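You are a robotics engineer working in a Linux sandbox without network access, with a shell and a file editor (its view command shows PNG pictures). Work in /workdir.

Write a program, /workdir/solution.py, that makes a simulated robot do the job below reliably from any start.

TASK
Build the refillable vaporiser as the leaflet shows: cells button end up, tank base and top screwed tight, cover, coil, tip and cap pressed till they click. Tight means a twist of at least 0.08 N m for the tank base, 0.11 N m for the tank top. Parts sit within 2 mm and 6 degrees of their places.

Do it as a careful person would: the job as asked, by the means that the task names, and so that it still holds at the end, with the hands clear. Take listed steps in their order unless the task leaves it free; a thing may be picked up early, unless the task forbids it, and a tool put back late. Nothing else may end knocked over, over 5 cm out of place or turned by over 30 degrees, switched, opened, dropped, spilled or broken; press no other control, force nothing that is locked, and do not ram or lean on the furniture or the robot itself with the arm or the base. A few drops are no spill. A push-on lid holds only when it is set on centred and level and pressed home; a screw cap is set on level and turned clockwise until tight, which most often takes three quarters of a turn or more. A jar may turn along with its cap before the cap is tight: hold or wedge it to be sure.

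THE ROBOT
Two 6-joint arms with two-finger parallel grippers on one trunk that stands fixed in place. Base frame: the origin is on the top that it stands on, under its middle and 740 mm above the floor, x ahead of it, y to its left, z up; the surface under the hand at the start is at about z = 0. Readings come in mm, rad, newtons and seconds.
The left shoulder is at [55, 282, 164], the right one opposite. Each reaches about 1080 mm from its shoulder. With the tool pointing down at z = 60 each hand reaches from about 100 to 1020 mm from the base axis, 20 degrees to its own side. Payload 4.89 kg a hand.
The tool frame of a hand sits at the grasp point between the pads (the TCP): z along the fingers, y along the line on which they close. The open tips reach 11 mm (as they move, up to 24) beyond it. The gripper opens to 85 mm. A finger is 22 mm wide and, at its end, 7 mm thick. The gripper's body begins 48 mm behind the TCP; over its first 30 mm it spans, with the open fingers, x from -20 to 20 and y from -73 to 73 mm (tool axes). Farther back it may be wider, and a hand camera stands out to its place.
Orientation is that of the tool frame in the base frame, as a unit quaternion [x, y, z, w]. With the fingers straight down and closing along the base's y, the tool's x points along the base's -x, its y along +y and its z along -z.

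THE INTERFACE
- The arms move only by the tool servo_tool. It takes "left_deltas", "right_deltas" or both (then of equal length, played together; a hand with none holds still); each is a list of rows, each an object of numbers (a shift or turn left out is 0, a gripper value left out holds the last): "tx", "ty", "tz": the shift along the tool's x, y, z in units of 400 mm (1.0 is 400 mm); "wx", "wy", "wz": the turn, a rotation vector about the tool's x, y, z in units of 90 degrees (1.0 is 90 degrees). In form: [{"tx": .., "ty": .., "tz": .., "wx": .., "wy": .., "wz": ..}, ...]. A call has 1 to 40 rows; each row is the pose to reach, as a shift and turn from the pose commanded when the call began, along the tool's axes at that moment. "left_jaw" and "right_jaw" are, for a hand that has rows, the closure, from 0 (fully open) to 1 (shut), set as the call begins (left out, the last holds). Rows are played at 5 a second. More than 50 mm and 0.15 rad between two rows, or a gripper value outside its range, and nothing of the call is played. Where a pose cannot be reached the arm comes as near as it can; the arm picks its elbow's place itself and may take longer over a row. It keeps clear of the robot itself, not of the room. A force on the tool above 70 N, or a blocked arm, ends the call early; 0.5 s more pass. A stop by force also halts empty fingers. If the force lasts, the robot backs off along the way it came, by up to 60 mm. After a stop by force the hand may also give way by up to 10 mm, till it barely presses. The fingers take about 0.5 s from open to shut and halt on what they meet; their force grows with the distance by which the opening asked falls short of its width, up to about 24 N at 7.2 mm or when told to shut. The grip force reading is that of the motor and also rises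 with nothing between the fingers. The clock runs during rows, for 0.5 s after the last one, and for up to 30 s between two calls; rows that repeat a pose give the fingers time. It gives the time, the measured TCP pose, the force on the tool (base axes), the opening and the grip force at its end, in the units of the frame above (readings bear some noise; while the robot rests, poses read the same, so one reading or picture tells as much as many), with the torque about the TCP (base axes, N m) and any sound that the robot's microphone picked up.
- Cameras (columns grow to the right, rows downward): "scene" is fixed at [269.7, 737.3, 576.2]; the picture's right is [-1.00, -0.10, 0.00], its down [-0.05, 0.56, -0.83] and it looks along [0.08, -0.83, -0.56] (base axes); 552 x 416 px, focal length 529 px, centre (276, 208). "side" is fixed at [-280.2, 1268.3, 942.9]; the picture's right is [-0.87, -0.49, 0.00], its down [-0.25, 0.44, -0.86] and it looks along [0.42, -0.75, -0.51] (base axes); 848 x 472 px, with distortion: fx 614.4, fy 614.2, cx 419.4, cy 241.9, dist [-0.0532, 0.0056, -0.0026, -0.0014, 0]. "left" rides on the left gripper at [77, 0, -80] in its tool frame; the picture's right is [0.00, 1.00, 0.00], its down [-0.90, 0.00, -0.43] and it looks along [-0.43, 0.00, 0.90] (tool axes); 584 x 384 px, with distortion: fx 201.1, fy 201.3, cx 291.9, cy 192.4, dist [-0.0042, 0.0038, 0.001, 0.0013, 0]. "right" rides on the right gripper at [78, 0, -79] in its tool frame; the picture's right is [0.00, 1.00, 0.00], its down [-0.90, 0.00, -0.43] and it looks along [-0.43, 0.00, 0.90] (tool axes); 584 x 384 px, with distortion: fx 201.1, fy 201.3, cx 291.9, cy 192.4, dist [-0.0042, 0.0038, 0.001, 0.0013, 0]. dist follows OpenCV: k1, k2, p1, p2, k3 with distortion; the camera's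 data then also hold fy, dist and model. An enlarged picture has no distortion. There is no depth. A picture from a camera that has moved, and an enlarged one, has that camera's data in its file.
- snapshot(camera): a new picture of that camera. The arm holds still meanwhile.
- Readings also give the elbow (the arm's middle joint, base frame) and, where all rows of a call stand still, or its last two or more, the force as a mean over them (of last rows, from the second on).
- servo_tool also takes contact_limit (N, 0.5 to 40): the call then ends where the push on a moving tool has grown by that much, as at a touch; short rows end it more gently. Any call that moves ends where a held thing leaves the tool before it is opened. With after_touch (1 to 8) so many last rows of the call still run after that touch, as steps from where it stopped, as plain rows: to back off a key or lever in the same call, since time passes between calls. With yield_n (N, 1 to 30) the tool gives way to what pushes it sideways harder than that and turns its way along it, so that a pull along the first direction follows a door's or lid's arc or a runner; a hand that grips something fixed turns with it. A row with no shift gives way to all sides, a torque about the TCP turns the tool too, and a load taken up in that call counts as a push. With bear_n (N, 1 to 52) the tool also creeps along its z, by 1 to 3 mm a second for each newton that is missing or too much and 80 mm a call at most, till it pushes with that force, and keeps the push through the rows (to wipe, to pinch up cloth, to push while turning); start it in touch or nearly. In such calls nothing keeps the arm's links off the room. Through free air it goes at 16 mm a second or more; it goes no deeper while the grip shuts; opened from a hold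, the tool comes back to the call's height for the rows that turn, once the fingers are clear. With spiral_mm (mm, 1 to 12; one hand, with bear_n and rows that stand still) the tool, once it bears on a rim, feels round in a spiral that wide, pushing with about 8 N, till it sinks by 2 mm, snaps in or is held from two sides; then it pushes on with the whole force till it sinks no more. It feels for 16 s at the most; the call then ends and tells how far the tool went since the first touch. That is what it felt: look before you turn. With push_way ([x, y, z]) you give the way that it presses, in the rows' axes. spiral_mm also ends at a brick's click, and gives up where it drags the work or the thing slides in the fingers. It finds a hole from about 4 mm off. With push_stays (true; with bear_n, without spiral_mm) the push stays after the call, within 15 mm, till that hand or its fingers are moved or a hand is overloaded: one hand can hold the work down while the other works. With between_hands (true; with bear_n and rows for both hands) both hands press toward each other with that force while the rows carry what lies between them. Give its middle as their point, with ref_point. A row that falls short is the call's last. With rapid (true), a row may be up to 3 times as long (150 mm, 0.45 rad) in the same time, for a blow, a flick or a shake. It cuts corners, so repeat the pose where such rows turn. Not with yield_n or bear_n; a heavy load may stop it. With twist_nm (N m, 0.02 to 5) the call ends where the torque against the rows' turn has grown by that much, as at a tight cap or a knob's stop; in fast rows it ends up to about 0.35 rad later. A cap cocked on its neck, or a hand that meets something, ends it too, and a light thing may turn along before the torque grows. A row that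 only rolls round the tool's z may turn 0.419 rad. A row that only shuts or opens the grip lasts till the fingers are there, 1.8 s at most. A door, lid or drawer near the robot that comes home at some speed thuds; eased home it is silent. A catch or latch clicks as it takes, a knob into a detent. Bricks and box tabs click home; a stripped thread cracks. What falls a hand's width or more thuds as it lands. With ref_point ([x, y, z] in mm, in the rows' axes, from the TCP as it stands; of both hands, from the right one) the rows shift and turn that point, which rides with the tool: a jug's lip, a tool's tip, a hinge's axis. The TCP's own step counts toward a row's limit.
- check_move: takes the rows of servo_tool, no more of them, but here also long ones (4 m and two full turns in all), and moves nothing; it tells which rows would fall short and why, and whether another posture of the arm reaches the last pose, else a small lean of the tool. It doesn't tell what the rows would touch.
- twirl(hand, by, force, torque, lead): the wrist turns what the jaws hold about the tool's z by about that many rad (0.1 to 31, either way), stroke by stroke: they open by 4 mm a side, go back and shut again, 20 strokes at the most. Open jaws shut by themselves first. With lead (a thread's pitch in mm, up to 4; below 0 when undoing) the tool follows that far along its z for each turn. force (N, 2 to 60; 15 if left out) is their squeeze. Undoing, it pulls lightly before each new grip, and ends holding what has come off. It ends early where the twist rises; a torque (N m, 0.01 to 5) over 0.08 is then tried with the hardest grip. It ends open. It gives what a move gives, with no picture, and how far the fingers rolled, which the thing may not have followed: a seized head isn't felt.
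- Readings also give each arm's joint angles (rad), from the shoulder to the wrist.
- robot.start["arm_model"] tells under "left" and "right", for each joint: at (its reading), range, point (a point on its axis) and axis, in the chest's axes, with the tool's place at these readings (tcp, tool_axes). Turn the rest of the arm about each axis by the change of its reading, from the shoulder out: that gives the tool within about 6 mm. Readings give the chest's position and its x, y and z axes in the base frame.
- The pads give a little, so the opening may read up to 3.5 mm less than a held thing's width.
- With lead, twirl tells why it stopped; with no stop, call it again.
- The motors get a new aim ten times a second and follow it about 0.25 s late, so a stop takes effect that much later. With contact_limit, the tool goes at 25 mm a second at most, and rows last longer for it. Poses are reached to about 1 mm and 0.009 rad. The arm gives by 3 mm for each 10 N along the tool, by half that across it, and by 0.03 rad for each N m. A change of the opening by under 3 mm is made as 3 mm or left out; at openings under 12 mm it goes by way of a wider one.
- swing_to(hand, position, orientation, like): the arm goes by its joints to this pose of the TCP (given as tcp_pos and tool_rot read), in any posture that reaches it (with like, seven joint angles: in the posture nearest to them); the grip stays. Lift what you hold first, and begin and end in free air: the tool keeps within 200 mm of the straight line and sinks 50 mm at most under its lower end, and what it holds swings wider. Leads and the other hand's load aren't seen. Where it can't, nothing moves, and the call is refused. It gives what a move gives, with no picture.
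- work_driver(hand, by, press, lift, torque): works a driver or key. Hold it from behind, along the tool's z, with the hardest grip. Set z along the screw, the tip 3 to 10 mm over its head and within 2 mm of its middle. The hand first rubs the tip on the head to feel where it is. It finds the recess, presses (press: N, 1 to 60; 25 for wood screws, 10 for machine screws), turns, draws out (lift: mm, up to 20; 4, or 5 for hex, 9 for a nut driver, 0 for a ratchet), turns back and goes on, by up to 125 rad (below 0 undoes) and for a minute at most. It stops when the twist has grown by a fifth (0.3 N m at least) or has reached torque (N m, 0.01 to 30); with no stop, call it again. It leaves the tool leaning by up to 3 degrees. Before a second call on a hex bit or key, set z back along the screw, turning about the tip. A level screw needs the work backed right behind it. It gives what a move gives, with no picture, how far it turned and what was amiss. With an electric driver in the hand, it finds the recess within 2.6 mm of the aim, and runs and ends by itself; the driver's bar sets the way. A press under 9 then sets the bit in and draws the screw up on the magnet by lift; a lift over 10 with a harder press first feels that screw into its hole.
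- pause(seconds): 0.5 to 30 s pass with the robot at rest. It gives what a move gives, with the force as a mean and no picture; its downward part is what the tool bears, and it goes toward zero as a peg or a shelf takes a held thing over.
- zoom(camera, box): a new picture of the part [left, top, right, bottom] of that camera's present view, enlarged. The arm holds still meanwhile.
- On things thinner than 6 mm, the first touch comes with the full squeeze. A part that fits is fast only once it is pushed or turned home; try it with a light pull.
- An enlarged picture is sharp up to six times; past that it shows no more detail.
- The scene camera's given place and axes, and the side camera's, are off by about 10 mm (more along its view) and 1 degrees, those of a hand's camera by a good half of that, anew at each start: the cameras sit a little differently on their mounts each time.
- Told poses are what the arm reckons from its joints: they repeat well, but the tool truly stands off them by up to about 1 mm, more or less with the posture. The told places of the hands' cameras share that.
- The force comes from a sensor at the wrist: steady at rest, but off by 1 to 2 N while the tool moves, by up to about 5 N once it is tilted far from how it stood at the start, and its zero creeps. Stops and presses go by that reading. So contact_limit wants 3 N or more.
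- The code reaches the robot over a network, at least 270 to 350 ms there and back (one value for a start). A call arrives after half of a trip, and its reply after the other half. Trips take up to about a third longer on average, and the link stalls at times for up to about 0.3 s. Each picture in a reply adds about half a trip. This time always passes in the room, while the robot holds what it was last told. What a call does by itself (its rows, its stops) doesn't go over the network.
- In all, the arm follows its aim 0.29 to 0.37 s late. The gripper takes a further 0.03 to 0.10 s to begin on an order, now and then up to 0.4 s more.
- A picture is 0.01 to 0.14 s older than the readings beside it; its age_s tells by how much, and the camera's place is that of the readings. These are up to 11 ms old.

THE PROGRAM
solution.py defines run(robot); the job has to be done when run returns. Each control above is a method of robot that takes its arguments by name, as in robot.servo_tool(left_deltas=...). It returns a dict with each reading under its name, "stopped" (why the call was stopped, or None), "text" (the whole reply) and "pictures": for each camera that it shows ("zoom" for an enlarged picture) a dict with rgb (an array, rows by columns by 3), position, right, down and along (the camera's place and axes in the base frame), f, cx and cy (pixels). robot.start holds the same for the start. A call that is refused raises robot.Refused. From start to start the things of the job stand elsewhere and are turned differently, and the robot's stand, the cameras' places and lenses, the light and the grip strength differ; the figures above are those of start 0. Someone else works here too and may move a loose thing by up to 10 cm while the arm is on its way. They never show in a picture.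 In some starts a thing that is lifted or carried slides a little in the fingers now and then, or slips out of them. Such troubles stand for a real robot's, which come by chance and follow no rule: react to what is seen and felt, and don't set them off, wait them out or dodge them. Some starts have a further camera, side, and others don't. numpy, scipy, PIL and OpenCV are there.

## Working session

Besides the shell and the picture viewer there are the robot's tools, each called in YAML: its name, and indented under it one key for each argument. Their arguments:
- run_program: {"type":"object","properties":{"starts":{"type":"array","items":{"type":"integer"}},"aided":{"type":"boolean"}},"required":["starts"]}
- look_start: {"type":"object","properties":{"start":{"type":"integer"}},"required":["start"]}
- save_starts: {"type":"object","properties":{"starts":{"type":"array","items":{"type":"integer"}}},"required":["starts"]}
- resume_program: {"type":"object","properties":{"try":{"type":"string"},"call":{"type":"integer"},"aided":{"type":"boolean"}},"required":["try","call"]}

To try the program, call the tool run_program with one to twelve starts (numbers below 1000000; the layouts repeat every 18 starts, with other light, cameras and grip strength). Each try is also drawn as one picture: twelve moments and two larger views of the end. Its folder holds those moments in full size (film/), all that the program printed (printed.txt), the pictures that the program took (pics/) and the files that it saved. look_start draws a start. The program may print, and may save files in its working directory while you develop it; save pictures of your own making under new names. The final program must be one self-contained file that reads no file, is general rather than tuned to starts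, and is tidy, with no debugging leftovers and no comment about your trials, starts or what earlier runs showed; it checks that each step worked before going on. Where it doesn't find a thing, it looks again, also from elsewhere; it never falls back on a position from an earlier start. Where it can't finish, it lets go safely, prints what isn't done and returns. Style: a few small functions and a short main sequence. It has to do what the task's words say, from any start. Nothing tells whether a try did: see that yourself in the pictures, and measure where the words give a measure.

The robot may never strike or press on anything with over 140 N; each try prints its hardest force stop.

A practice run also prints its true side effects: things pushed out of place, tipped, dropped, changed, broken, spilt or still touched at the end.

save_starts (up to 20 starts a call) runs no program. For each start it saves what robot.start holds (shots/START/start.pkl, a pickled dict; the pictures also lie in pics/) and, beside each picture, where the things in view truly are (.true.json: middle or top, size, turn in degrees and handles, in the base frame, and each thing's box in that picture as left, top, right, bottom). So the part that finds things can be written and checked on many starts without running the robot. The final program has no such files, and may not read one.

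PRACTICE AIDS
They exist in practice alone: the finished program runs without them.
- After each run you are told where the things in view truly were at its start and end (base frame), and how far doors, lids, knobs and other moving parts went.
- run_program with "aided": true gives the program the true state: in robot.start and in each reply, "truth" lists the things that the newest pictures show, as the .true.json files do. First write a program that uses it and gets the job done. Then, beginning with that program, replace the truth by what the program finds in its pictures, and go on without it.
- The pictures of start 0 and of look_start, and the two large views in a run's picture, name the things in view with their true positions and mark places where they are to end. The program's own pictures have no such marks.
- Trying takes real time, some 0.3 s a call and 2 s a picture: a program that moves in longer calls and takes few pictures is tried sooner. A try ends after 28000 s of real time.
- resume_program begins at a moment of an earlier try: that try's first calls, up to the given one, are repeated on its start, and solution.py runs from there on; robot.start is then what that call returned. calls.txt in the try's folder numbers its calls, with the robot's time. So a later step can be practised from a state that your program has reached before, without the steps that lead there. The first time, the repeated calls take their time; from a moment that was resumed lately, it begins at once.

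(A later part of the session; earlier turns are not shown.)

View /tmp/a.png

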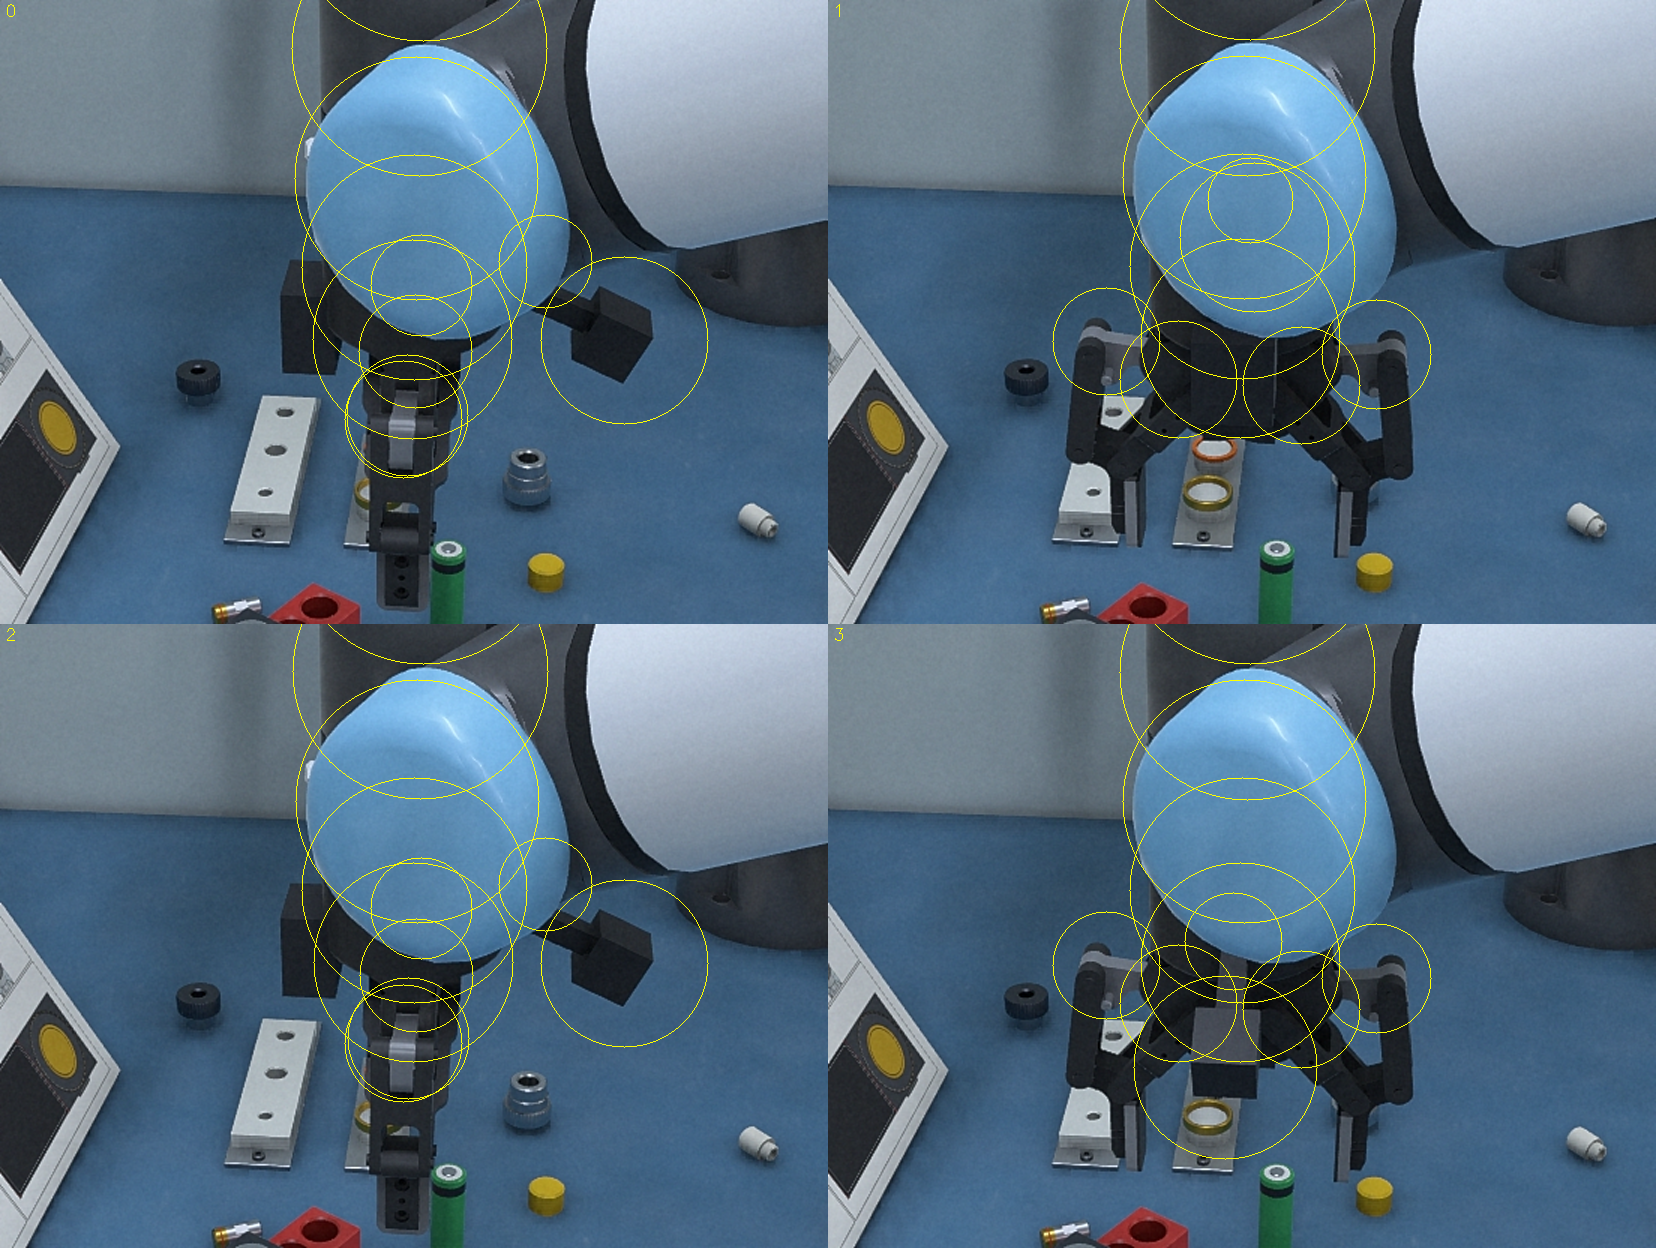

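```bash
cd /workdir; wc -l src/*.py; cat src/10_geometry.py src/20_parts.py src/30_arm.py
```

```text
   88 src/10_geometry.py
  244 src/20_parts.py
   87 src/30_arm.py
  272 src/40_vision.py
   87 src/45_chart.py
  239 src/50_motion.py
  219 src/60_planning.py
  142 src/70_looking.py
  247 src/80_skills.py
   98 src/90_main.py
 1723 total
"""Builds the refillable vaporiser of the leaflet. Lengths are in mm, angles in rad."""
import copy
import itertools
import re
from dataclasses import dataclass, field
from functools import cached_property

import cv2
import numpy as np
from numpy.linalg import inv, norm
from scipy import ndimage
from scipy.optimize import least_squares
from scipy.spatial import cKDTree
from scipy.spatial.transform import Rotation

X, Y, Z = np.eye(3)
DEG = np.pi / 180


class Setback(Exception):
    """A step went wrong in a way that a new look and a new try may mend."""


# ------------------------------------------------------------------ geometry

def vec(*values):
    return np.array(values, float)


def unit(v):
    return v / (norm(v, axis=-1, keepdims=True) + 1e-12)


def turn(rotation_vector):
    return cv2.Rodrigues(np.asarray(rotation_vector, float))[0]


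def rotation_vector(R):
    return Rotation.from_matrix(R).as_rotvec()


def angle_between(a, b):
    return np.arccos(np.clip(unit(a) @ unit(b), -1, 1))


def pose(place=(0, 0, 0), axes=np.eye(3)):
    T = np.eye(4)
    T[:3, :3], T[:3, 3] = axes, place
    return T


def carry(T, points):
    return points @ T[:3, :3].T + T[:3, 3]


def shifted(T, shift):
    return pose(shift) @ T


def turned(T, rotation, pivot):
    return pose(pivot, turn(rotation)) @ pose(-pivot) @ T


def heading(yaw, pitch=0.0):
    """Axes of a tool that points down and leans by pitch, its camera trailing."""
    return turn(yaw * Z) @ turn(-pitch * Y) @ np.diag([-1.0, 1.0, -1.0])


def yaw_of(direction):
    return np.arctan2(direction[1], direction[0])


def circle(count):
    return np.arange(count) * 2 * np.pi / count


def thinned(rows, count):
    """At most so many of the rows, spread evenly but without a pattern."""
    return rows[(np.arange(count) * 0.618034 % 1 * len(rows)).astype(int)] if len(rows) > count else rows


def between(a, b, step, turn_step=0.13):
    """Poses on the straight way from a to b, without a."""
    shift, rotation = b[:3, 3] - a[:3, 3], rotation_vector(b[:3, :3] @ a[:3, :3].T)
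    count = int(max(norm(shift) / step, norm(rotation) / turn_step)) + 1
    return [pose(a[:3, 3] + k * shift, turn(k * rotation) @ a[:3, :3]) for k in np.arange(1, count + 1) / count]


# --------------------------------------------------------------------- parts

class Turned:
    """A solid of revolution. Outside and bore are lists of (radius, height), from below upward."""

    def __init__(self, outside, bore=((0, 0),), at=(0, 0, 0), opaque=True):
        self.outside, self.bore, self.at, self.opaque = vec(*outside), vec(*bore), vec(*at), opaque

    def raised(self, shift):
        return Turned(self.outside, self.bore, self.at + shift, self.opaque)

    def contains(self, points):
        p = points - self.at
        r, z = np.hypot(p[..., 0], p[..., 1]), p[..., 2]
        outer = np.interp(z, self.outside[:, 1], self.outside[:, 0], left=0, right=0)
        return (r < outer) & (r >= np.interp(z, self.bore[:, 1], self.bore[:, 0]))

    def lines(self, eye):
        """Its circles, and its flanks as seen from the eye, as lists of points."""
        found = []
        for r, z in np.vstack([self.outside, self.bore]):
            a = np.linspace(0, 2 * np.pi, int(6 * r) + 1)
            found.append(np.c_[r * np.cos(a), r * np.sin(a), np.full(len(a), z)])
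        eye = eye - self.at
        for (r0, z0), (r1, z1) in zip(self.outside, self.outside[1:]):
            if z1 - z0 > 1.5 and r0 == r1 and r0 < norm(eye[:2]):
                for a in yaw_of(eye) + np.arccos(r0 / norm(eye[:2])) * vec(1, -1):
                    found.append(np.linspace(*(vec(r0 * np.cos(a), r0 * np.sin(a), z) for z in (z0, z1)), int(z1 - z0) + 1))
        return [line + self.at for line in found]

    def skin(self):
        heights = np.union1d(self.outside[:, 1], np.arange(self.outside[0, 1], self.outside[-1, 1], 3))
        rings = np.vstack([self.outside, np.c_[np.interp(heights, self.outside[:, 1], self.outside[:, 0]), heights]])
        return self.at + vec(*[(r * np.cos(a), r * np.sin(a), z) for r, z in rings for a in circle(24)])


class Block:
    """A box between two corners."""
    opaque = True

    def __init__(self, low, high):
        self.low, self.high = vec(*low), vec(*high)

    def raised(self, shift):
        return Block(self.low + shift, self.high + shift)

    def contains(self, points):
        return ((points > self.low) & (points < self.high)).all(-1)

    def lines(self, eye):
        corners = np.unique(vec(*itertools.product(*zip(self.low, self.high))), axis=0)
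        return [np.linspace(a, b, int(norm(a - b) / 1.5) + 2)
                for a, b in itertools.combinations(corners, 2) if (a != b).sum() == 1]

    def skin(self):
        grid = vec(*itertools.product(*(np.linspace(a, b, int((b - a) / 3) + 2) for a, b in zip(self.low, self.high))))
        return grid[~self.contains(grid)]


def ring(inner, outer, height, chamfer):
    return Turned([(outer - chamfer, 0), (outer, chamfer), (outer, height - chamfer), (outer - chamfer, height)],
                  [(inner + chamfer, 0), (inner, chamfer), (inner, height - chamfer), (inner + chamfer, height)])


class Mark:
    """The rim of a hole in a block: a circle, or a slot where it is stretched along x."""
    opaque = False

    def __init__(self, radius, at, stretch=0.0):
        self.radius, self.at, self.stretch = radius, vec(*at), stretch

    def raised(self, shift):
        return Mark(self.radius, self.at + shift, self.stretch)

    def contains(self, points):
        return np.zeros(points.shape[:-1], bool)

    def lines(self, eye):
        a = np.linspace(-np.pi / 2, np.pi / 2, int(3 * self.radius) + 1)
        half = np.c_[self.stretch + self.radius * np.cos(a), self.radius * np.sin(a), 0 * a]
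        half = np.vstack([half, np.linspace(half[-1], -half[0], int(2 * self.stretch) + 1)[1:]])
        return [self.at + half, self.at - half]

    def skin(self):
        return np.zeros((0, 3))


def outline(pieces, eye, screens=()):
    """The edge points of a shape that the eye can see, and their directions."""
    lines = [line for piece in pieces for line in piece.lines(eye) if len(line) > 1]
    points = np.vstack([(line[1:] + line[:-1]) / 2 for line in lines])
    ways = unit(np.vstack([np.diff(line, axis=0) for line in lines]))
    rays = points[:, None] + unit(eye - points)[:, None] * np.geomspace(0.5, 120, 34)[:, None]
    hidden = np.zeros(len(points), bool)
    for piece, into in [(piece, np.eye(4)) for piece in pieces] + list(screens):
        if piece.opaque:
            hidden |= piece.contains(carry(into, rays)).any(1)
    return points[~hidden], ways[~hidden]


@dataclass(eq=False)
class Part:
    """A part of the kit. Its frame lies at the middle of its foot, z up as it is built in."""
    name: str
    pieces: list
    colour: str
    seat: tuple = (0, 0, 0)         # where its foot ends, in the body's frame
    width: float = 0                # between the pads
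    grip: float = 0                 # height of the fingertips over its foot
    squeeze: float = 9              # by how much the jaws are asked to undercut the width
    slack: float = 3                # how far over its seat it may rest once it has entered
    tamp: float = 0                 # the jaws' opening for pressing it down
    clicks: bool = False
    twist: float = 0                # N m to screw it to
    tilts: tuple = (0, 90, 180)     # degrees, at which it can rest on the bench
    post: float = 0                 # height of the post that it is stored on
    flat: float = 0                 # the width to which the jaws squash it where no post keeps it round
    rim: float = 0                  # height over its seat of a rim on which it tends to hang
    patches: tuple = ()             # (colour, block) where it has another colour
    place: np.ndarray = None        # its pose on the bench, once it is found
    measured: bool = False          # whether that pose is from a close look
    brought: bool = False           # whether it has been carried to its seat
    laid: bool = False              # whether it lies on its seat
    mistaken: list = field(default_factory=list)        # places where it seemed to be and wasn't
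    landings: list = field(default_factory=list)        # places where it has been set down
    balked: list = field(default_factory=list)          # poses of the tool in which taking it led to nothing

    def __post_init__(self):
        self.skin = np.vstack([piece.skin() for piece in self.pieces])
        self.height = self.skin[:, 2].max()
        self.middle = Z * self.height / 2
        self.size = norm(self.skin - self.middle, axis=1).max()
        self.round = not isinstance(self.pieces[0], Block)
        self.seat = vec(*self.seat)
        self.headings = 24 if self.seat[0] == STACK else 2      # at which the fingers can bring it to its seat
        self.silhouettes = {}

    def absorb(self, part):
        self.pieces = self.pieces + [piece.raised(part.seat) for piece in part.pieces]
        self.__post_init__()

    def contains(self, points):
        return np.any([piece.contains(points) for piece in self.pieces], 0)

    def gripped_at(self):
        return (self.grip + fingertip(self.width)) * Z

    def girth(self):
        """Points a millimetre apart on its axis, or on that of its first block, where it is widest."""
        first = self.pieces[0]
        if not self.round:
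            return (first.low + first.high) * (.5, .5, 0) + np.arange(first.high[2])[:, None] * Z
        widest = first.outside[first.outside[:, 0] == first.outside[:, 0].max(), 1]
        return np.arange(widest.min(), widest.max() + .1)[:, None] * Z

    def untried(self, tool):
        return all(norm((tool - T)[:3, 3]) > 10 or norm((tool - T)[:3, :3]) > .3 for T in self.balked)

    def top(self):
        return carry(self.place, self.skin)[:, 2].max()

    def outposts(self, T):
        """A few points of its skin, at the pose T."""
        return carry(T, thinned(self.skin, 40))

    def resting(self, spot, axes, level=0.0):
        """Its pose with these axes and its middle over the spot."""
        T = pose(vec(*spot[:2], 0) - axes @ self.middle, axes)
        return shifted(T, (level - carry(T, self.skin)[:, 2].min()) * Z)

    def rests(self, spot):
        """The ways in which it may rest at a spot."""
        ways = [(0, 0, self.post)] * (self.post > 0)
        for tilt in self.tilts:
            count = 1 if self.round and tilt % 180 == 0 else 12 if self.size < 30 else 24
            ways += [(yaw, tilt * DEG, 0) for yaw in circle(count)]
        return [self.resting(spot, turn(yaw * Z) @ turn(tilt * (Y if self.round else X)), level) for yaw, tilt, level in ways]

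    def looks(self, eye, main_colour):
        """For each colour that the eye should see on it, that colour's weight and points; and points just beside it."""
        yaw = yaw_of(eye)
        key = round(angle_between(eye - self.middle, Z), 1), 0 if self.round else round(yaw * 6) / 6, main_colour
        if key not in self.silhouettes:
            self.silhouettes[key] = self.silhouette(turn(key[1] * Z) @ turn(key[0] * Y), main_colour)
        groups, beside = self.silhouettes[key]
        spin = turn((key[1] - yaw) * self.round * Z)
        return [(colour, weight, group @ spin) for colour, weight, group in groups], beside @ spin

    def silhouette(self, axes, main_colour):
        steps = np.linspace(-1.25, 1.25, 41) * self.size
        plane = steps[:, None, None] * axes[:, 0] + steps[:, None] * axes[:, 1]
        depths = np.linspace(-self.size, self.size, 60)[:, None]
        rays = self.middle + plane[:, :, None] + unit(plane - 260 * axes[:, 2])[:, :, None] * depths
        inside = self.contains(rays)
        hit = inside.any(2)
        points = rays[hit][np.arange(hit.sum()), inside[hit].argmax(1)]
        colours = np.full(len(points), main_colour, object)
        for colour, block in self.patches if main_colour == self.colour else ():
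            colours[block.contains(points)] = colour
        groups = [(colour, np.sqrt(count), thinned(points[colours == colour], 40))
                  for colour in sorted(set(colours) - {None}) if (count := (colours == colour).sum()) > 3]
        beside = ndimage.binary_dilation(hit, iterations=3) & ~ndimage.binary_dilation(hit, iterations=2)
        return groups, thinned(self.middle + plane[beside], 40)


def band(colour, low, high):
    return colour, Block((-50, -50, low), (50, 50, high))


BAYS, STACK = (-28.0, -4.5), 25.8


def make_kit():
    """The body, and the other parts in the leaflet's order."""
    body = [Block((-42, -16, 0), (9, 16, 60)), Block((9.6, -16, 0), (42, 16, 76)),
            Mark(11, (STACK, 0, 76)), Mark(5.1, (STACK, 0, 76))] + [Mark(10.5, (x, 0, 60)) for x in BAYS]
    cell = [Turned([(8.3, 0), (9, .7), (9, 53.5), (9, 59.5), (9, 63.2), (8.3, 64), (7, 64), (4, 64), (4, 65)])]
    cover = [Block((-25.4, -16, 0), (25.4, 16, 14.5)), Block((-24.5, -15.1, 15.4), (24.5, 15.1, 15.4)), Mark(11, (0, 0, 0), stretch=11.8)]
    base = [Turned([(2.4, 0), (3.1, .7), (3.1, 4.5), (15, 4.5), (15, 14), (14.5, 14.5), (12.5, 14.5), (12.5, 21.1), (11.4, 21.5),
                    (11.4, 29.6), (10.5, 30.5)], [(0, 19), (6.2, 19), (6.2, 29.4), (7.3, 30.5)])]
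    coil = [Turned([(5.2, 0), (6, .8), (6, 3.3), (6, 4.3), (6, 7), (6, 26), (5.1, 27)], [(0, 20), (3.1, 20), (3.1, 27)])]
    tube = [Turned([(14, 0), (14, 26)], [(11.6, 0), (11.6, 26)], opaque=False)]
    top = [Turned([(9, 0), (9, 8.5), (11.4, 8.5), (11.4, 12), (15, 12), (15, 23.4), (14.4, 24)],
                  [(7.2, 0), (6.2, 1), (6.2, 9), (0, 9), (0, 17), (5.2, 17), (5.2, 22.9), (6.3, 24)])]
    tip = [Turned([(4.3, 0), (5, .7), (5, 6), (7.5, 6), (7.5, 21.2), (6.7, 22)], [(2.6, 0), (2.6, 21.1), (3.5, 22)])]
    cap = [Turned([(10.25, 0), (10.25, 12.6), (8.8, 14)], [(7.8, 0), (7.8, 12), (0, 12)])]
    cells = [Part(name, cell, "green", (x, 0, 6.3), 18, 55, patches=[band("dark", 53.5, 59.5), band(None, 62, 66)])
             for name, x in zip(("first cell", "second cell"), BAYS)]
    return [
        Part("body", body, "dark", tilts=(0,), patches=[("red", Block((-50, -50, -1), (9, 50, 60))), band(None, 76.5, 200)]),
        *cells,
        Part("cover", cover, "dark", (-16.5, 0, 60), 32, 4, slack=4, clicks=True),
        Part("tank base", base, "grey", (STACK, 0, 71.5), 25, 15.5, slack=6, twist=.15, tilts=(0, 21, 90, 103, 180),
             patches=[band("yellow", -1, 4.4)]),
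        Part("air ring", [ring(12.8, 15.3, 7, .5)], "yellow", (STACK, 0, 86), 30.6, 1.2, tamp=26.5, tilts=(0,), post=14),
        Part("coil", coil, "grey", (STACK, 0, 92), 12, 13, slack=4, clicks=True, patches=[band("yellow", -1, 7)]),
        Part("seal ring", [ring(11.6, 14.4, 3.6, .9)], "orange", (STACK, 0, 93), 28.8, -.5, squeeze=1.5, slack=4,
             tamp=17, tilts=(0,), post=14, flat=15.8, rim=9),
        Part("tube", tube, "glass", (STACK, 0, 96.6), 28, 12, tamp=20, tilts=(0, 90), patches=[band("table", -1, 25)]),
        Part("tank top", top, "dark", (STACK, 0, 111), 30, 13, slack=7, twist=.17, tilts=(0, 63, 90, 180)),
        Part("drip tip", tip, "grey", (STACK, 0, 129), 15, 9, slack=4, clicks=True),
        Part("dust cap", cap, "yellow", (STACK, 0, 140), 20.5, 3, squeeze=2.5, slack=6, clicks=True)]


# ------------------------------------------------------- the arms' geometry

SHOULDER = vec(60, -420, 164)
JOINT_LOW = vec(-2.9, -1.55, 0.25, -1.05, 0.35, -2.98)
JOINT_HIGH = vec(2.9, 1.85, 2.74, 4.65, 2.75, 2.98)
POLE = vec(*[(-0.25 * (z - 90), 0, z, 26) for z in range(110, 1000, 25)])        # spheres: x, y, z, radius
STAND = vec((0, 0, 15, 58), (0, 0, 55, 45), (60, -420, 0, 76), (60, 420, 0, 76), *POLE,
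            *[(x, 0, 88, 30) for x in range(-110, 51, 20)])


def arm_spheres(joints, side):
    """For rows of joint angles: spheres (x, y, z, radius) that fill the arm, and the tool's poses."""
    pan, lift, elbow, wrist, bend, roll = (angle[:, None] for angle in np.atleast_2d(joints).T)
    out, inward = np.cos(pan) * X + np.sin(pan) * Y, np.cos(pan) * Y - np.sin(pan) * X
    droop = lift + elbow - wrist
    link = np.cos(droop) * out - np.sin(droop) * Z
    along = np.sin(bend) * np.cross(inward, link) + np.cos(bend) * inward
    across = -np.cos(roll) * link - np.sin(roll) * np.cross(along, link)
    upper = 425 * (np.sin(lift) * out + np.cos(lift) * Z)
    fore = 392 * (np.sin(lift + elbow) * out + np.cos(lift + elbow) * Z)
    knee = SHOULDER + 7 * inward + upper
    hub = knee + fore + 127 * inward + 100 * link
    spheres = ([(SHOULDER + k * inward, 66) for k in (0, 70, 140)] + [(SHOULDER - 90 * Z + 0 * out, 64)]
               + [(SHOULDER + 138 * inward + k * upper, 56) for k in np.arange(1, 8) / 8]
               + [(knee + k * inward, 61) for k in (5, 70, 135)] + [(knee + k * fore, 45) for k in np.arange(1, 9) / 9]
               + [(knee + fore + k * inward, 47) for k in (-15, 35, 85, 130)] + [(hub - k * link, 47) for k in (50, 120)]
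               + [(hub + k * along, 46) for k in (-15, 35, 85)])
    mirror = vec(1, -side, 1)
    tool = np.tile(np.eye(4), (len(out), 1, 1))
    tool[:, :3, 0], tool[:, :3, 2], tool[:, :3, 3] = across * mirror, along * mirror, (hub + 242 * along) * mirror
    tool[:, :3, 1] = np.cross(tool[:, :3, 2], tool[:, :3, 0])
    return np.stack([np.c_[at * mirror, np.full(len(out), r)] for at, r in spheres], 1), tool


def joints_for(tool, side, limited=True):
    """The joint angles (elbow up) for a pose of the tool, or None."""
    mirror = vec(1, -side, 1)
    across, along = tool[:3, 0] * mirror, tool[:3, 2] * mirror
    hub = tool[:3, 3] * mirror - 242 * along - SHOULDER
    reach = np.sqrt(max(hub[0] ** 2 + hub[1] ** 2 - 134 ** 2, 0))
    pan = yaw_of(hub) - np.arctan2(134, reach)
    out, inward = vec(np.cos(pan), np.sin(pan), 0), vec(-np.sin(pan), np.cos(pan), 0)
    droop = np.arctan2(-along @ out, -along[2])
    link = np.cos(droop) * out - np.sin(droop) * Z
    far, high = reach - 100 * np.cos(droop), hub[2] + 100 * np.sin(droop)
    elbow = np.arccos(np.clip((far ** 2 + high ** 2 - 425 ** 2 - 392 ** 2) / (2 * 425 * 392), -1, 1))
    lift = np.arctan2(far, high) - np.arctan2(392 * np.sin(elbow), 425 + 392 * np.cos(elbow))
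    roll = np.arctan2(-across @ np.cross(along, link), -across @ link)
    joints = vec(pan, lift, elbow, lift + elbow - droop, angle_between(along, inward), roll)
    return joints if not limited or (reach > 60 and (joints > JOINT_LOW).all() and (joints < JOINT_HIGH).all()) else None


def fingertip(opening):
    """How far the fingertips reach beyond the grasp point."""
    return np.sqrt(57.5 ** 2 - (opening / 2 - 5.7) ** 2) - 33


def pad_spheres(opening):
    return vec(*[(x, side * (opening / 2 + 3.4), fingertip(opening) - back, 3.8)
                 for x in (-7.5, -2.5, 2.5, 7.5) for side in (-1, 1) for back in (3.5, 9, 15, 24, 33)])


def hand_spheres(opening):
    """Camera, palm and finger links, in the tool's frame."""
    y, z = opening / 2, fingertip(opening)
    half = ([(0, 25, -68, 24), (0, 54, -84, 22)] + [(x, y + 10, z - back, 6) for x in (-3, 3) for back in (19, 27, 35)]
            + [(0, y + 16 + k * (40 - y), z - 48 - k * (z + 16), 16) for k in (0, .33, .67, 1)]
            + [(x, y + 8, z - 52, 13) for x in (-8, 8)])
    return vec((83, 0, -92, 33), (50, 0, -125, 18), (0, 0, -120, 44), (0, 0, -88, 40),
               *half, *[(x, -y, z, r) for x, y, z, r in half])


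def finger_blocks(opening):
    y, z = opening / 2, fingertip(opening)
    return [Block((-11.5, low, -60), (11.5, low + 12, z + .5)) for low in (y - .3, -y - 11.7)]


def spheres_at(tools, spheres):
    places = np.einsum("nij,kj->nki", tools[:, :3, :3], spheres[:, :3]) + tools[:, None, :3, 3]
    return np.dstack([places, np.broadcast_to(spheres[:, 3], places.shape[:2])])


def gap_between(a, b):
    """The least gap between two sets of spheres, for each row."""
    return (norm(a[..., :, None, :3] - b[..., None, :, :3], axis=-1) - a[..., :, None, 3] - b[..., None, :, 3]).min((-1, -2))
```

```bash
cd /workdir; cat src/45_chart.py src/50_motion.py
```

```text
# ------------------------------------------------------- charting the bench

def grid(step):
    """Points of the bench top, by x and y."""
    x, y = np.mgrid[-120:800:step, -760:640:step].astype(np.float32)
    return np.dstack([x, y, 0 * x])


def gather(views, colour, points):
    """For each view, how clearly it shows the colour at each point; NaN where it doesn't show the point."""
    shown = np.full((len(views), *points.shape[:-1]), np.nan, np.float32)
    for view, values in zip(views, shown):
        pixels = view.project(points)
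        free = view.shows_freely(pixels)
        values[free] = view.share(colour, pixels[free])
    return shown


def table_tint(views):
    points = grid(10)[18:48, 45:105]
    pixels = [(view, (seen := view.project(points))[view.shows_freely(seen)]) for view in views]
    return np.median(np.vstack([sample(np.dstack(tints(view.rgb)[:2]), at) for view, at in pixels]), 0)


def table_behind(views, points):
    """How clearly any view sees the table through each point; NaN where none shows the point."""
    return np.fmax.reduce(gather(views, "table", points))


def chart_room(bench, views):
    """Finds the bench's edges and the leaflets that lean on it."""
    top = grid(4)
    seen = table_behind(views, top)
    table = ndimage.binary_opening(seen > .5, np.ones((7, 7)))
    bench.front_edge = top[table.sum(1) > .6 * np.isfinite(seen).sum(1), 0, 0].min() + 8
    bench.back_wall = top[table.sum(1) > 10, 0, 0].max() - 12
    bench.right_wall = top[0, table.sum(0) > 10, 1].min() + 12
    bench.unseen = 150, top[0, np.isfinite(seen[85:140]).mean(0) > .7, 1].max()
    holes = sum(table_behind(views, top + z * vec(BOARD_SLOPE, 0, 1)) > .5 for z in (15, 40, 70, 100, 140, 180))
    board = (table_behind(views, top + 2 * Z) < .5) & (holes < 2) & (top[..., 0] > 300)
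    board = ndimage.binary_opening(board, np.ones((3, 5)))
    board = ndimage.binary_propagation(ndimage.binary_opening(board, np.ones((3, 45))), mask=board)
    edge = np.where(board, top[..., 0] - 3, 2000).min(0)
    edge[edge > ndimage.minimum_filter1d(edge, 41) + 40] = 2000       # shade beside a leaflet
    bench.rows, bench.board_edge = top[0, :, 1], ndimage.minimum_filter1d(edge, 7)


def distance_to(parts, points):
    """How far each point lies from the parts, seen from above."""
    shadows = [carry(part.place, np.vstack([part.skin, part.middle]))[:, :2] for part in parts if part.place is not None]
    return cKDTree(np.vstack(shadows + [vec(0, 0)])).query(points[..., :2], distance_upper_bound=200)[0]


def chart_clutter(bench, views):
    """Finds what else stands on the bench, layer by layer: space is free where a view sees the table through it."""
    for view, part in itertools.product(views, bench.parts):
        if part.place is not None:
            view.screen(np.insert(part.outposts(part.place), 3, part.size / 6, axis=1))
    top, clutter = grid(4), []
    taken = (table_behind(views, top + 2 * Z) < .5) & bench.holds(top)
    from_robot = np.min([norm(top - foot * (1, 1, 0), axis=2) for foot in (0 * X, SHOULDER, SHOULDER * (1, -1, 1))], 0)
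    posted = [part for part in bench.parts if part.post and part.place is not None and part.place[2, 3] > 5]
    allowed = (ndimage.binary_dilation(taken, iterations=3) & (from_robot > 115)
               & (distance_to(bench.parts, top) > 9) & (distance_to(posted, top) > 17))
    taken = ndimage.binary_opening(taken & allowed, np.ones((2, 2)))
    for height in (2, 8, 14, 20, 28, 38, *range(50, TALLEST, 15)):
        if height < 135:        # what gets this high may end in a pin that is too thin to be seen
            taken = ndimage.binary_dilation(taken) & allowed
            taken[taken] = np.nan_to_num(table_behind(views, top[taken] + height * Z), nan=height < 25) < .5
        clutter.append(top[taken] + height * Z)
    bench.clutter = np.vstack(clutter)


def likely_spots(bench, views, part, colour):
    """The places where the views agree on a patch of a colour of the part that no other part accounts for."""
    points = grid(3)
    spread = min(part.size / 2.2, 12) / 3
    score = np.zeros(points.shape[:2], np.float32)
    heights = (8, 30) if part.size > 30 else (8, part.post + 3 if part.post else part.height)
    for height in {"glass": [part.height], "sheen": [16]}.get(colour, heights):
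        shown = gather(views, colour, points + height * Z)
        mean = np.nansum(shown, 0) / (np.isfinite(shown).sum(0) + .5)
        score = np.maximum(score, ndimage.gaussian_filter(mean, spread) - ndimage.gaussian_filter(mean, 2.5 * spread))
    peaks = (score == ndimage.maximum_filter(score, 7)) & (score > 0.01) & bench.holds(points) & (points[..., 1] < 470)
    spots = points[peaks][np.argsort(-score[peaks])]
    return spots[distance_to([other for other in bench.parts if other is not part], spots) > 8]

# -------------------------------------------------------------------- motion

GIVE = 0.3      # mm by which the arm gives along the tool for each newton
BOARD_SLOPE = 0.51
TALLEST = 190   # that anything but a leaflet is taken to be
PARKED = vec(1.6, -0.05, 0.6, 3.1, np.pi / 2, 0)      # stretched upward, out of the other arm's way
ASIDE = vec(0, -0.35, 1.0, 0.65, np.pi / 2, 0)
MOST_STEPS = 30


class Bench:
    """What the arms have to keep clear of."""

    def __init__(self, parts):
        self.front_edge, self.back_wall, self.right_wall = -60.0, 630.0, -530.0
        self.unseen = (150, 600)                             # x and y beyond which the bench is out of sight
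        self.rows = np.arange(-800.0, 1000.0, 4.0)
        self.board_edge = np.full(len(self.rows), 380.0)     # for each row, where a leaning leaflet begins
        self.clutter = np.zeros((0, 3))
        self.level = 80.0       # till the bench is charted, anything may stand this high anywhere
        self.parts = parts      # the body, and the parts that are still loose
        self.tint = None        # of the bench top in the hand's pictures
        self.surveys = 0
        self.in_doubt = False   # whether all of this should be looked at anew
        self.tree = None

    def rebuild(self, without=()):
        clouds = [carry(part.place, part.skin) for part in self.parts if part.place is not None and part not in without]
        self.tree = cKDTree(np.vstack([self.clutter, vec(0, 0, 0)] + clouds))

    def admit(self, spheres):
        """Moves the walls back to where they leave room for spheres that are known to be free."""
        x, y, _, r = spheres.T
        self.back_wall, self.right_wall = max(self.back_wall, (x + r).max() + 4), min(self.right_wall, (y - r).min() - 4)

    def holds(self, spots):
        x, y = spots[..., 0], spots[..., 1]
        back = np.minimum(self.back_wall, np.interp(y, self.rows, self.board_edge))
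        return (x > self.front_edge) & (x < back - 6) & (y > self.right_wall)

    def gap(self, spheres):
        """For each row of spheres, the least gap to the room and to the things on the bench, up to 40 mm."""
        x, y, z, r = np.moveaxis(spheres, -1, 0)
        to_unseen = np.max([self.unseen[0] - x, self.unseen[1] - y, z - TALLEST], 0)
        gap = np.min([y - self.right_wall, self.back_wall - x, to_unseen], 0)
        edge = ndimage.minimum_filter1d(self.board_edge, 3)
        for aside in (0, -15, 15, -40, 40, -70, 70):
            ahead = np.interp(y + aside, self.rows, edge) - x
            board = np.maximum(0.89 * ahead + 0.45 * z, z - 270)
            gap = np.minimum(gap, np.hypot(np.maximum(board, 0), aside) + np.minimum(board, 0) * (aside == 0))
        low = z - r < TALLEST + 40
        gap[low] = np.minimum(gap[low], self.tree.query(spheres[low][:, :3], distance_upper_bound=120)[0])
        return np.minimum((gap - r).min(-1), 40)


class Hand:
    """An arm with its gripper and camera."""

    def __init__(self, robot, name, bench):
        self.robot, self.name, self.bench, self.side = robot, name, bench, 1 if name == "left" else -1
        self.mount, self.other = NOMINAL_MOUNT, None
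        self.grasp = None                   # how it holds a part, while it does
        self.clicked = self.tuned = False
        self.wariness = 0                   # further room that it leaves to the robot, once a move was cut short for that
        self.bumps = 0
        self.lens = robot.start["pictures"][name]
        self.read(robot.start)
        self.aim = self.tool                # the pose last commanded, from which rows count

    def read(self, reply):
        self.tool = pose(reply[self.name + "_tcp_pos"], Rotation.from_quat(reply[self.name + "_tool_rot"]).as_matrix())
        self.force, self.torque = (vec(*reply[self.name + key]) for key in ("_contact_force", "_torque"))
        self.opening, self.grip_force = reply[self.name + "_gripper_width"], reply[self.name + "_gripper_force"]
        self.joints = joints_for(self.tool, self.side, limited=False)
        self.clicked |= bool(re.search("heard.*(snap|click)", reply["text"]))
        self.wariness += 6 * ("would meet" in reply["text"])

    def rows(self, poses):
        steps = [inv(self.aim) @ T for T in poses]
        return [dict(zip(("tx", "ty", "tz", "wx", "wy", "wz"),
                         np.r_[S[:3, 3] / 400, rotation_vector(S[:3, :3]) / (np.pi / 2)].tolist())) for S in steps]

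    def servo(self, poses, opening=None, **options):
        """Plays the poses, one a row. Returns the last reply."""
        if opening is not None:
            options[self.name + "_jaw"] = float(np.clip(1 - opening / 85, 0, 1))
        for first in range(0, len(poses), 40):
            batch = poses[first:first + 40]
            reply = self.robot.servo_tool(**{self.name + "_deltas": self.rows(batch)}, **options)
            self.read(reply)
            off = norm(self.tool[:3, 3] - batch[-1][:3, 3])
            if reply["stopped"] or off > 4.5 and "bear_n" not in options:
                self.aim = self.tool
                break
            if "bear_n" in options:
                push = np.clip(self.force[2], 0, options["bear_n"])
                self.aim = self.tool @ pose((min(push / 3, 1) + GIVE * push) * Z)
                break
            self.aim = between(batch[-1], self.tool, off / 3.5 + 1e-9)[0] if off < 2.5 else self.tool
        return reply

    def line(self, goal, step=30, **options):
        return self.servo(between(self.aim, goal, step) + [goal], **options)

    def rise(self, height):
        self.line(shifted(self.tool, height * Z), 15)

    def relax(self):
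        self.line(self.tool)

    def roll(self, angle, step, **options):
        """Turns about the axis of what it holds, else about its own; clockwise from above where the angle is positive."""
        count = int(abs(angle) / step) + 1
        turns = [angle * min(k / count, 1) for k in range(1, count + 3)]
        pivot, axis = (0 * Z, Z) if self.grasp is None else (self.grasp.hold[:3, 3], -self.grasp.hold[:3, 2])
        return self.servo([self.aim @ turned(np.eye(4), by * axis, pivot) for by in turns], **options)

    def jaws(self, opening):
        return self.servo([self.aim] * 2, opening)

    def pause(self, seconds=0.5):
        self.read(self.robot.pause(seconds=seconds))

    def zoom(self, corner, share):
        """An enlarged picture of a share of the camera's view, from a corner given in shares too."""
        box = np.r_[corner, corner + share] * np.tile(np.shape(self.lens["rgb"])[1::-1], 2)
        return View(self.robot.zoom(camera=self.name, box=box.tolist())["pictures"]["zoom"], self)

    def picture(self, points, margin):
        """An enlarged picture that holds the points, with a margin."""
        seen = carry(inv(self.tool @ self.mount), points)
        pixels = np.vstack([self.lens["f"] * (seen[:, :2] + side * margin) / np.maximum(seen[:, 2:], 1) for side in (-1, 1)])
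        shares = (pixels + (self.lens["cx"], self.lens["cy"])) / np.shape(self.lens["rgb"])[1::-1]
        share = np.clip(np.ptp(shares, axis=0).max(), 1 / 6, 1)
        return self.zoom(np.clip((shares.min(0) + shares.max(0) - share) / 2, 0, 1 - share), share)

    def spheres(self):
        arm, tools = arm_spheres(self.joints, self.side)
        hand = np.vstack([hand_spheres(self.opening), pad_spheres(self.opening)])
        return np.hstack([arm, spheres_at(tools, hand)])[0]

    def gaps(self, joints, opening, load=None, touching=False):
        """For rows of joint angles, the least gap to anything. Pads and load may be touching the bench top."""
        arm, tools = arm_spheres(joints, self.side)
        hand, tips = spheres_at(tools, hand_spheres(opening)), pad_spheres(opening)
        if load is not None:
            tips = np.vstack([tips, np.c_[load, np.full(len(load), 2.0)]])
        tips = spheres_at(tools, tips)
        moving = np.hstack([arm[:, 4:] + (0, 0, 0, 4), hand])
        everything = np.hstack([moving, tips])
        lowest = moving if touching else everything
        others = np.vstack([STAND + (0, 0, 0, 6), self.other.spheres() + (0, 0, 0, 20)])
        to_robot = np.min([gap_between(np.hstack([arm[:, 1:3], moving, tips[:, ::7]]), others),
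                           gap_between(np.hstack([arm[:, 22:], hand, tips[:, ::7]]), arm[:, :10]) - 24,
                           gap_between(arm[:, 4:11], POLE) - 36, gap_between(hand[:, :1], arm[:, 14:25])], 0)
        to_top = (lowest[..., 2] - lowest[..., 3]).min(1) + 5 - self.bench.level
        return np.min([self.bench.gap(everything), to_top, to_robot - self.wariness], 0)

    def room(self, poses, opening, load=None):
        """The least gap at each of the tool's poses; far below zero where the arm doesn't reach."""
        joints = [joints_for(T, self.side) for T in poses]
        reached = np.array([j is not None for j in joints])
        gaps = np.full(len(poses), -999.0)
        if reached.any():
            gaps[reached] = self.gaps(vec(*[j for j in joints if j is not None]), opening, load, touching=True)
        return gaps

    def load(self):
        return np.zeros((0, 3)) if self.grasp is None else self.grasp.part.outposts(self.grasp.hold)

    def route(self, goal, opening):
        """Joint angles that lead to the goal through free air, or None."""
        def gaps(way):
            return self.gaps(way, opening, self.load())

        def lifted(joints, height, aside=(0, 0)):
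            tool = arm_spheres(joints, self.side)[1][0]
            low = carry(tool, np.vstack([pad_spheres(opening)[:, :3], self.load()]))[:, 2].min()
            higher = joints_for(shifted(tool, vec(*aside, max(height - low, 0))), self.side)
            return joints if higher is None else higher

        def detour():
            height, middle = chance.uniform(headroom, 330), (self.joints + goal) / 2 + chance.normal(0, .4, 6)
            up, down = (lifted(end, height, chance.normal(0, 25, 2)) for end in (self.joints, goal))
            return [up, np.clip(middle, JOINT_LOW, JOINT_HIGH), down]

        def rated(stops, margin):
            stops = [self.joints, *stops, goal]
            way = np.vstack([np.linspace(a, b, int(abs(b - a).max() / 0.025) + 2)[1:] for a, b in zip(stops, stops[1:])])
            gain = 0.4 * np.arange(len(way))
            needed = np.minimum(np.clip(min(first, last), 3, margin), np.minimum(first + gain, last + gain[::-1])) - 1.5
            if (gaps(way[::6]) < needed[::6]).any() or ((found := gaps(way)) < needed).any():
                return np.inf, way
            return len(way) + np.maximum(25 - found, 0).sum(), way
        if goal is None:
            return None
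        first, last = gaps(vec(self.joints, goal))
        near = norm((arm_spheres(goal, self.side)[1][0] - self.tool)[:2, 3]) < 115
        headroom = max(95, self.bench.parts[0].height + 15)
        chance = np.random.default_rng(self.bumps)
        plain = [[]] * int(near) + [[lifted(self.joints, z), lifted(goal, z)] for z in headroom + vec(0, 40, 90, 160)]
        for count, margin in ((0, 12), (40, 12), (0, 6), (150, 6))[self.bumps > 0:] if last >= -4 else ():
            ways = [detour() for _ in range(count)] or plain
            cost, way = min((rated(stops, margin) for stops in ways), key=lambda pair: pair[0])
            if cost < np.inf:
                return way
        return None

    def swing(self, joints, opening=None):
        """Goes through free air to the joint angles, setting the jaws on the way."""
        self.bench.rebuild()
        if (way := self.route(joints, max(self.opening, opening or 0))) is None:
            raise Setback(f"the {self.name} arm finds no free way")
        dense, poses = arm_spheres(way, self.side)[1], [self.aim]
        for k, (T, after) in enumerate(zip(dense, dense[1:])):
            step = inv(poses[-1]) @ after
            longest = 25 if k < 4 or k > len(dense) - 6 else 43
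            if norm(step[:3, 3]) > longest or norm(rotation_vector(step[:3, :3])) > 0.13:
                poses += between(poses[-1], T, 45, 0.14)
        reply = self.servo(poses[1:] + between(poses[-1], dense[-1], 45, 0.14) + [dense[-1]], opening)
        self.bumps = self.bumps + 1 if "force" in str(reply["stopped"]) else 0
        if reply["stopped"] or norm(self.tool[:3, 3] - dense[-1][:3, 3]) > 6:
            raise Setback(f"the {self.name} arm fell short: {reply['stopped'] or 'it keeps clear of the robot'}")

    def may_go(self, first, last, opening):
        """Whether there is a free way to the first pose, and the robot lets the arm take it and go straight on to the last."""
        if (way := self.route(joints_for(first, self.side), opening)) is None:
            return False
        poses = [*arm_spheres(way[::-(len(way) // 30 + 1)][::-1], self.side)[1], *between(first, last, 15)]
        return "short" not in self.robot.check_move(**{self.name + "_deltas": self.rows(poses[-40:])})["text"]

    def travel(self, goal, opening=None):
        self.swing(joints_for(goal, self.side), opening)

    def viewpoint(self, point, axes, distance, slant=0.0):
        """The tool's pose for a look at a point, along a line that slants from the tool's z toward the fingers."""
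        return pose(point - axes @ (self.mount[:3, 3] + distance * turn(-slant * Y) @ Z), axes)
```

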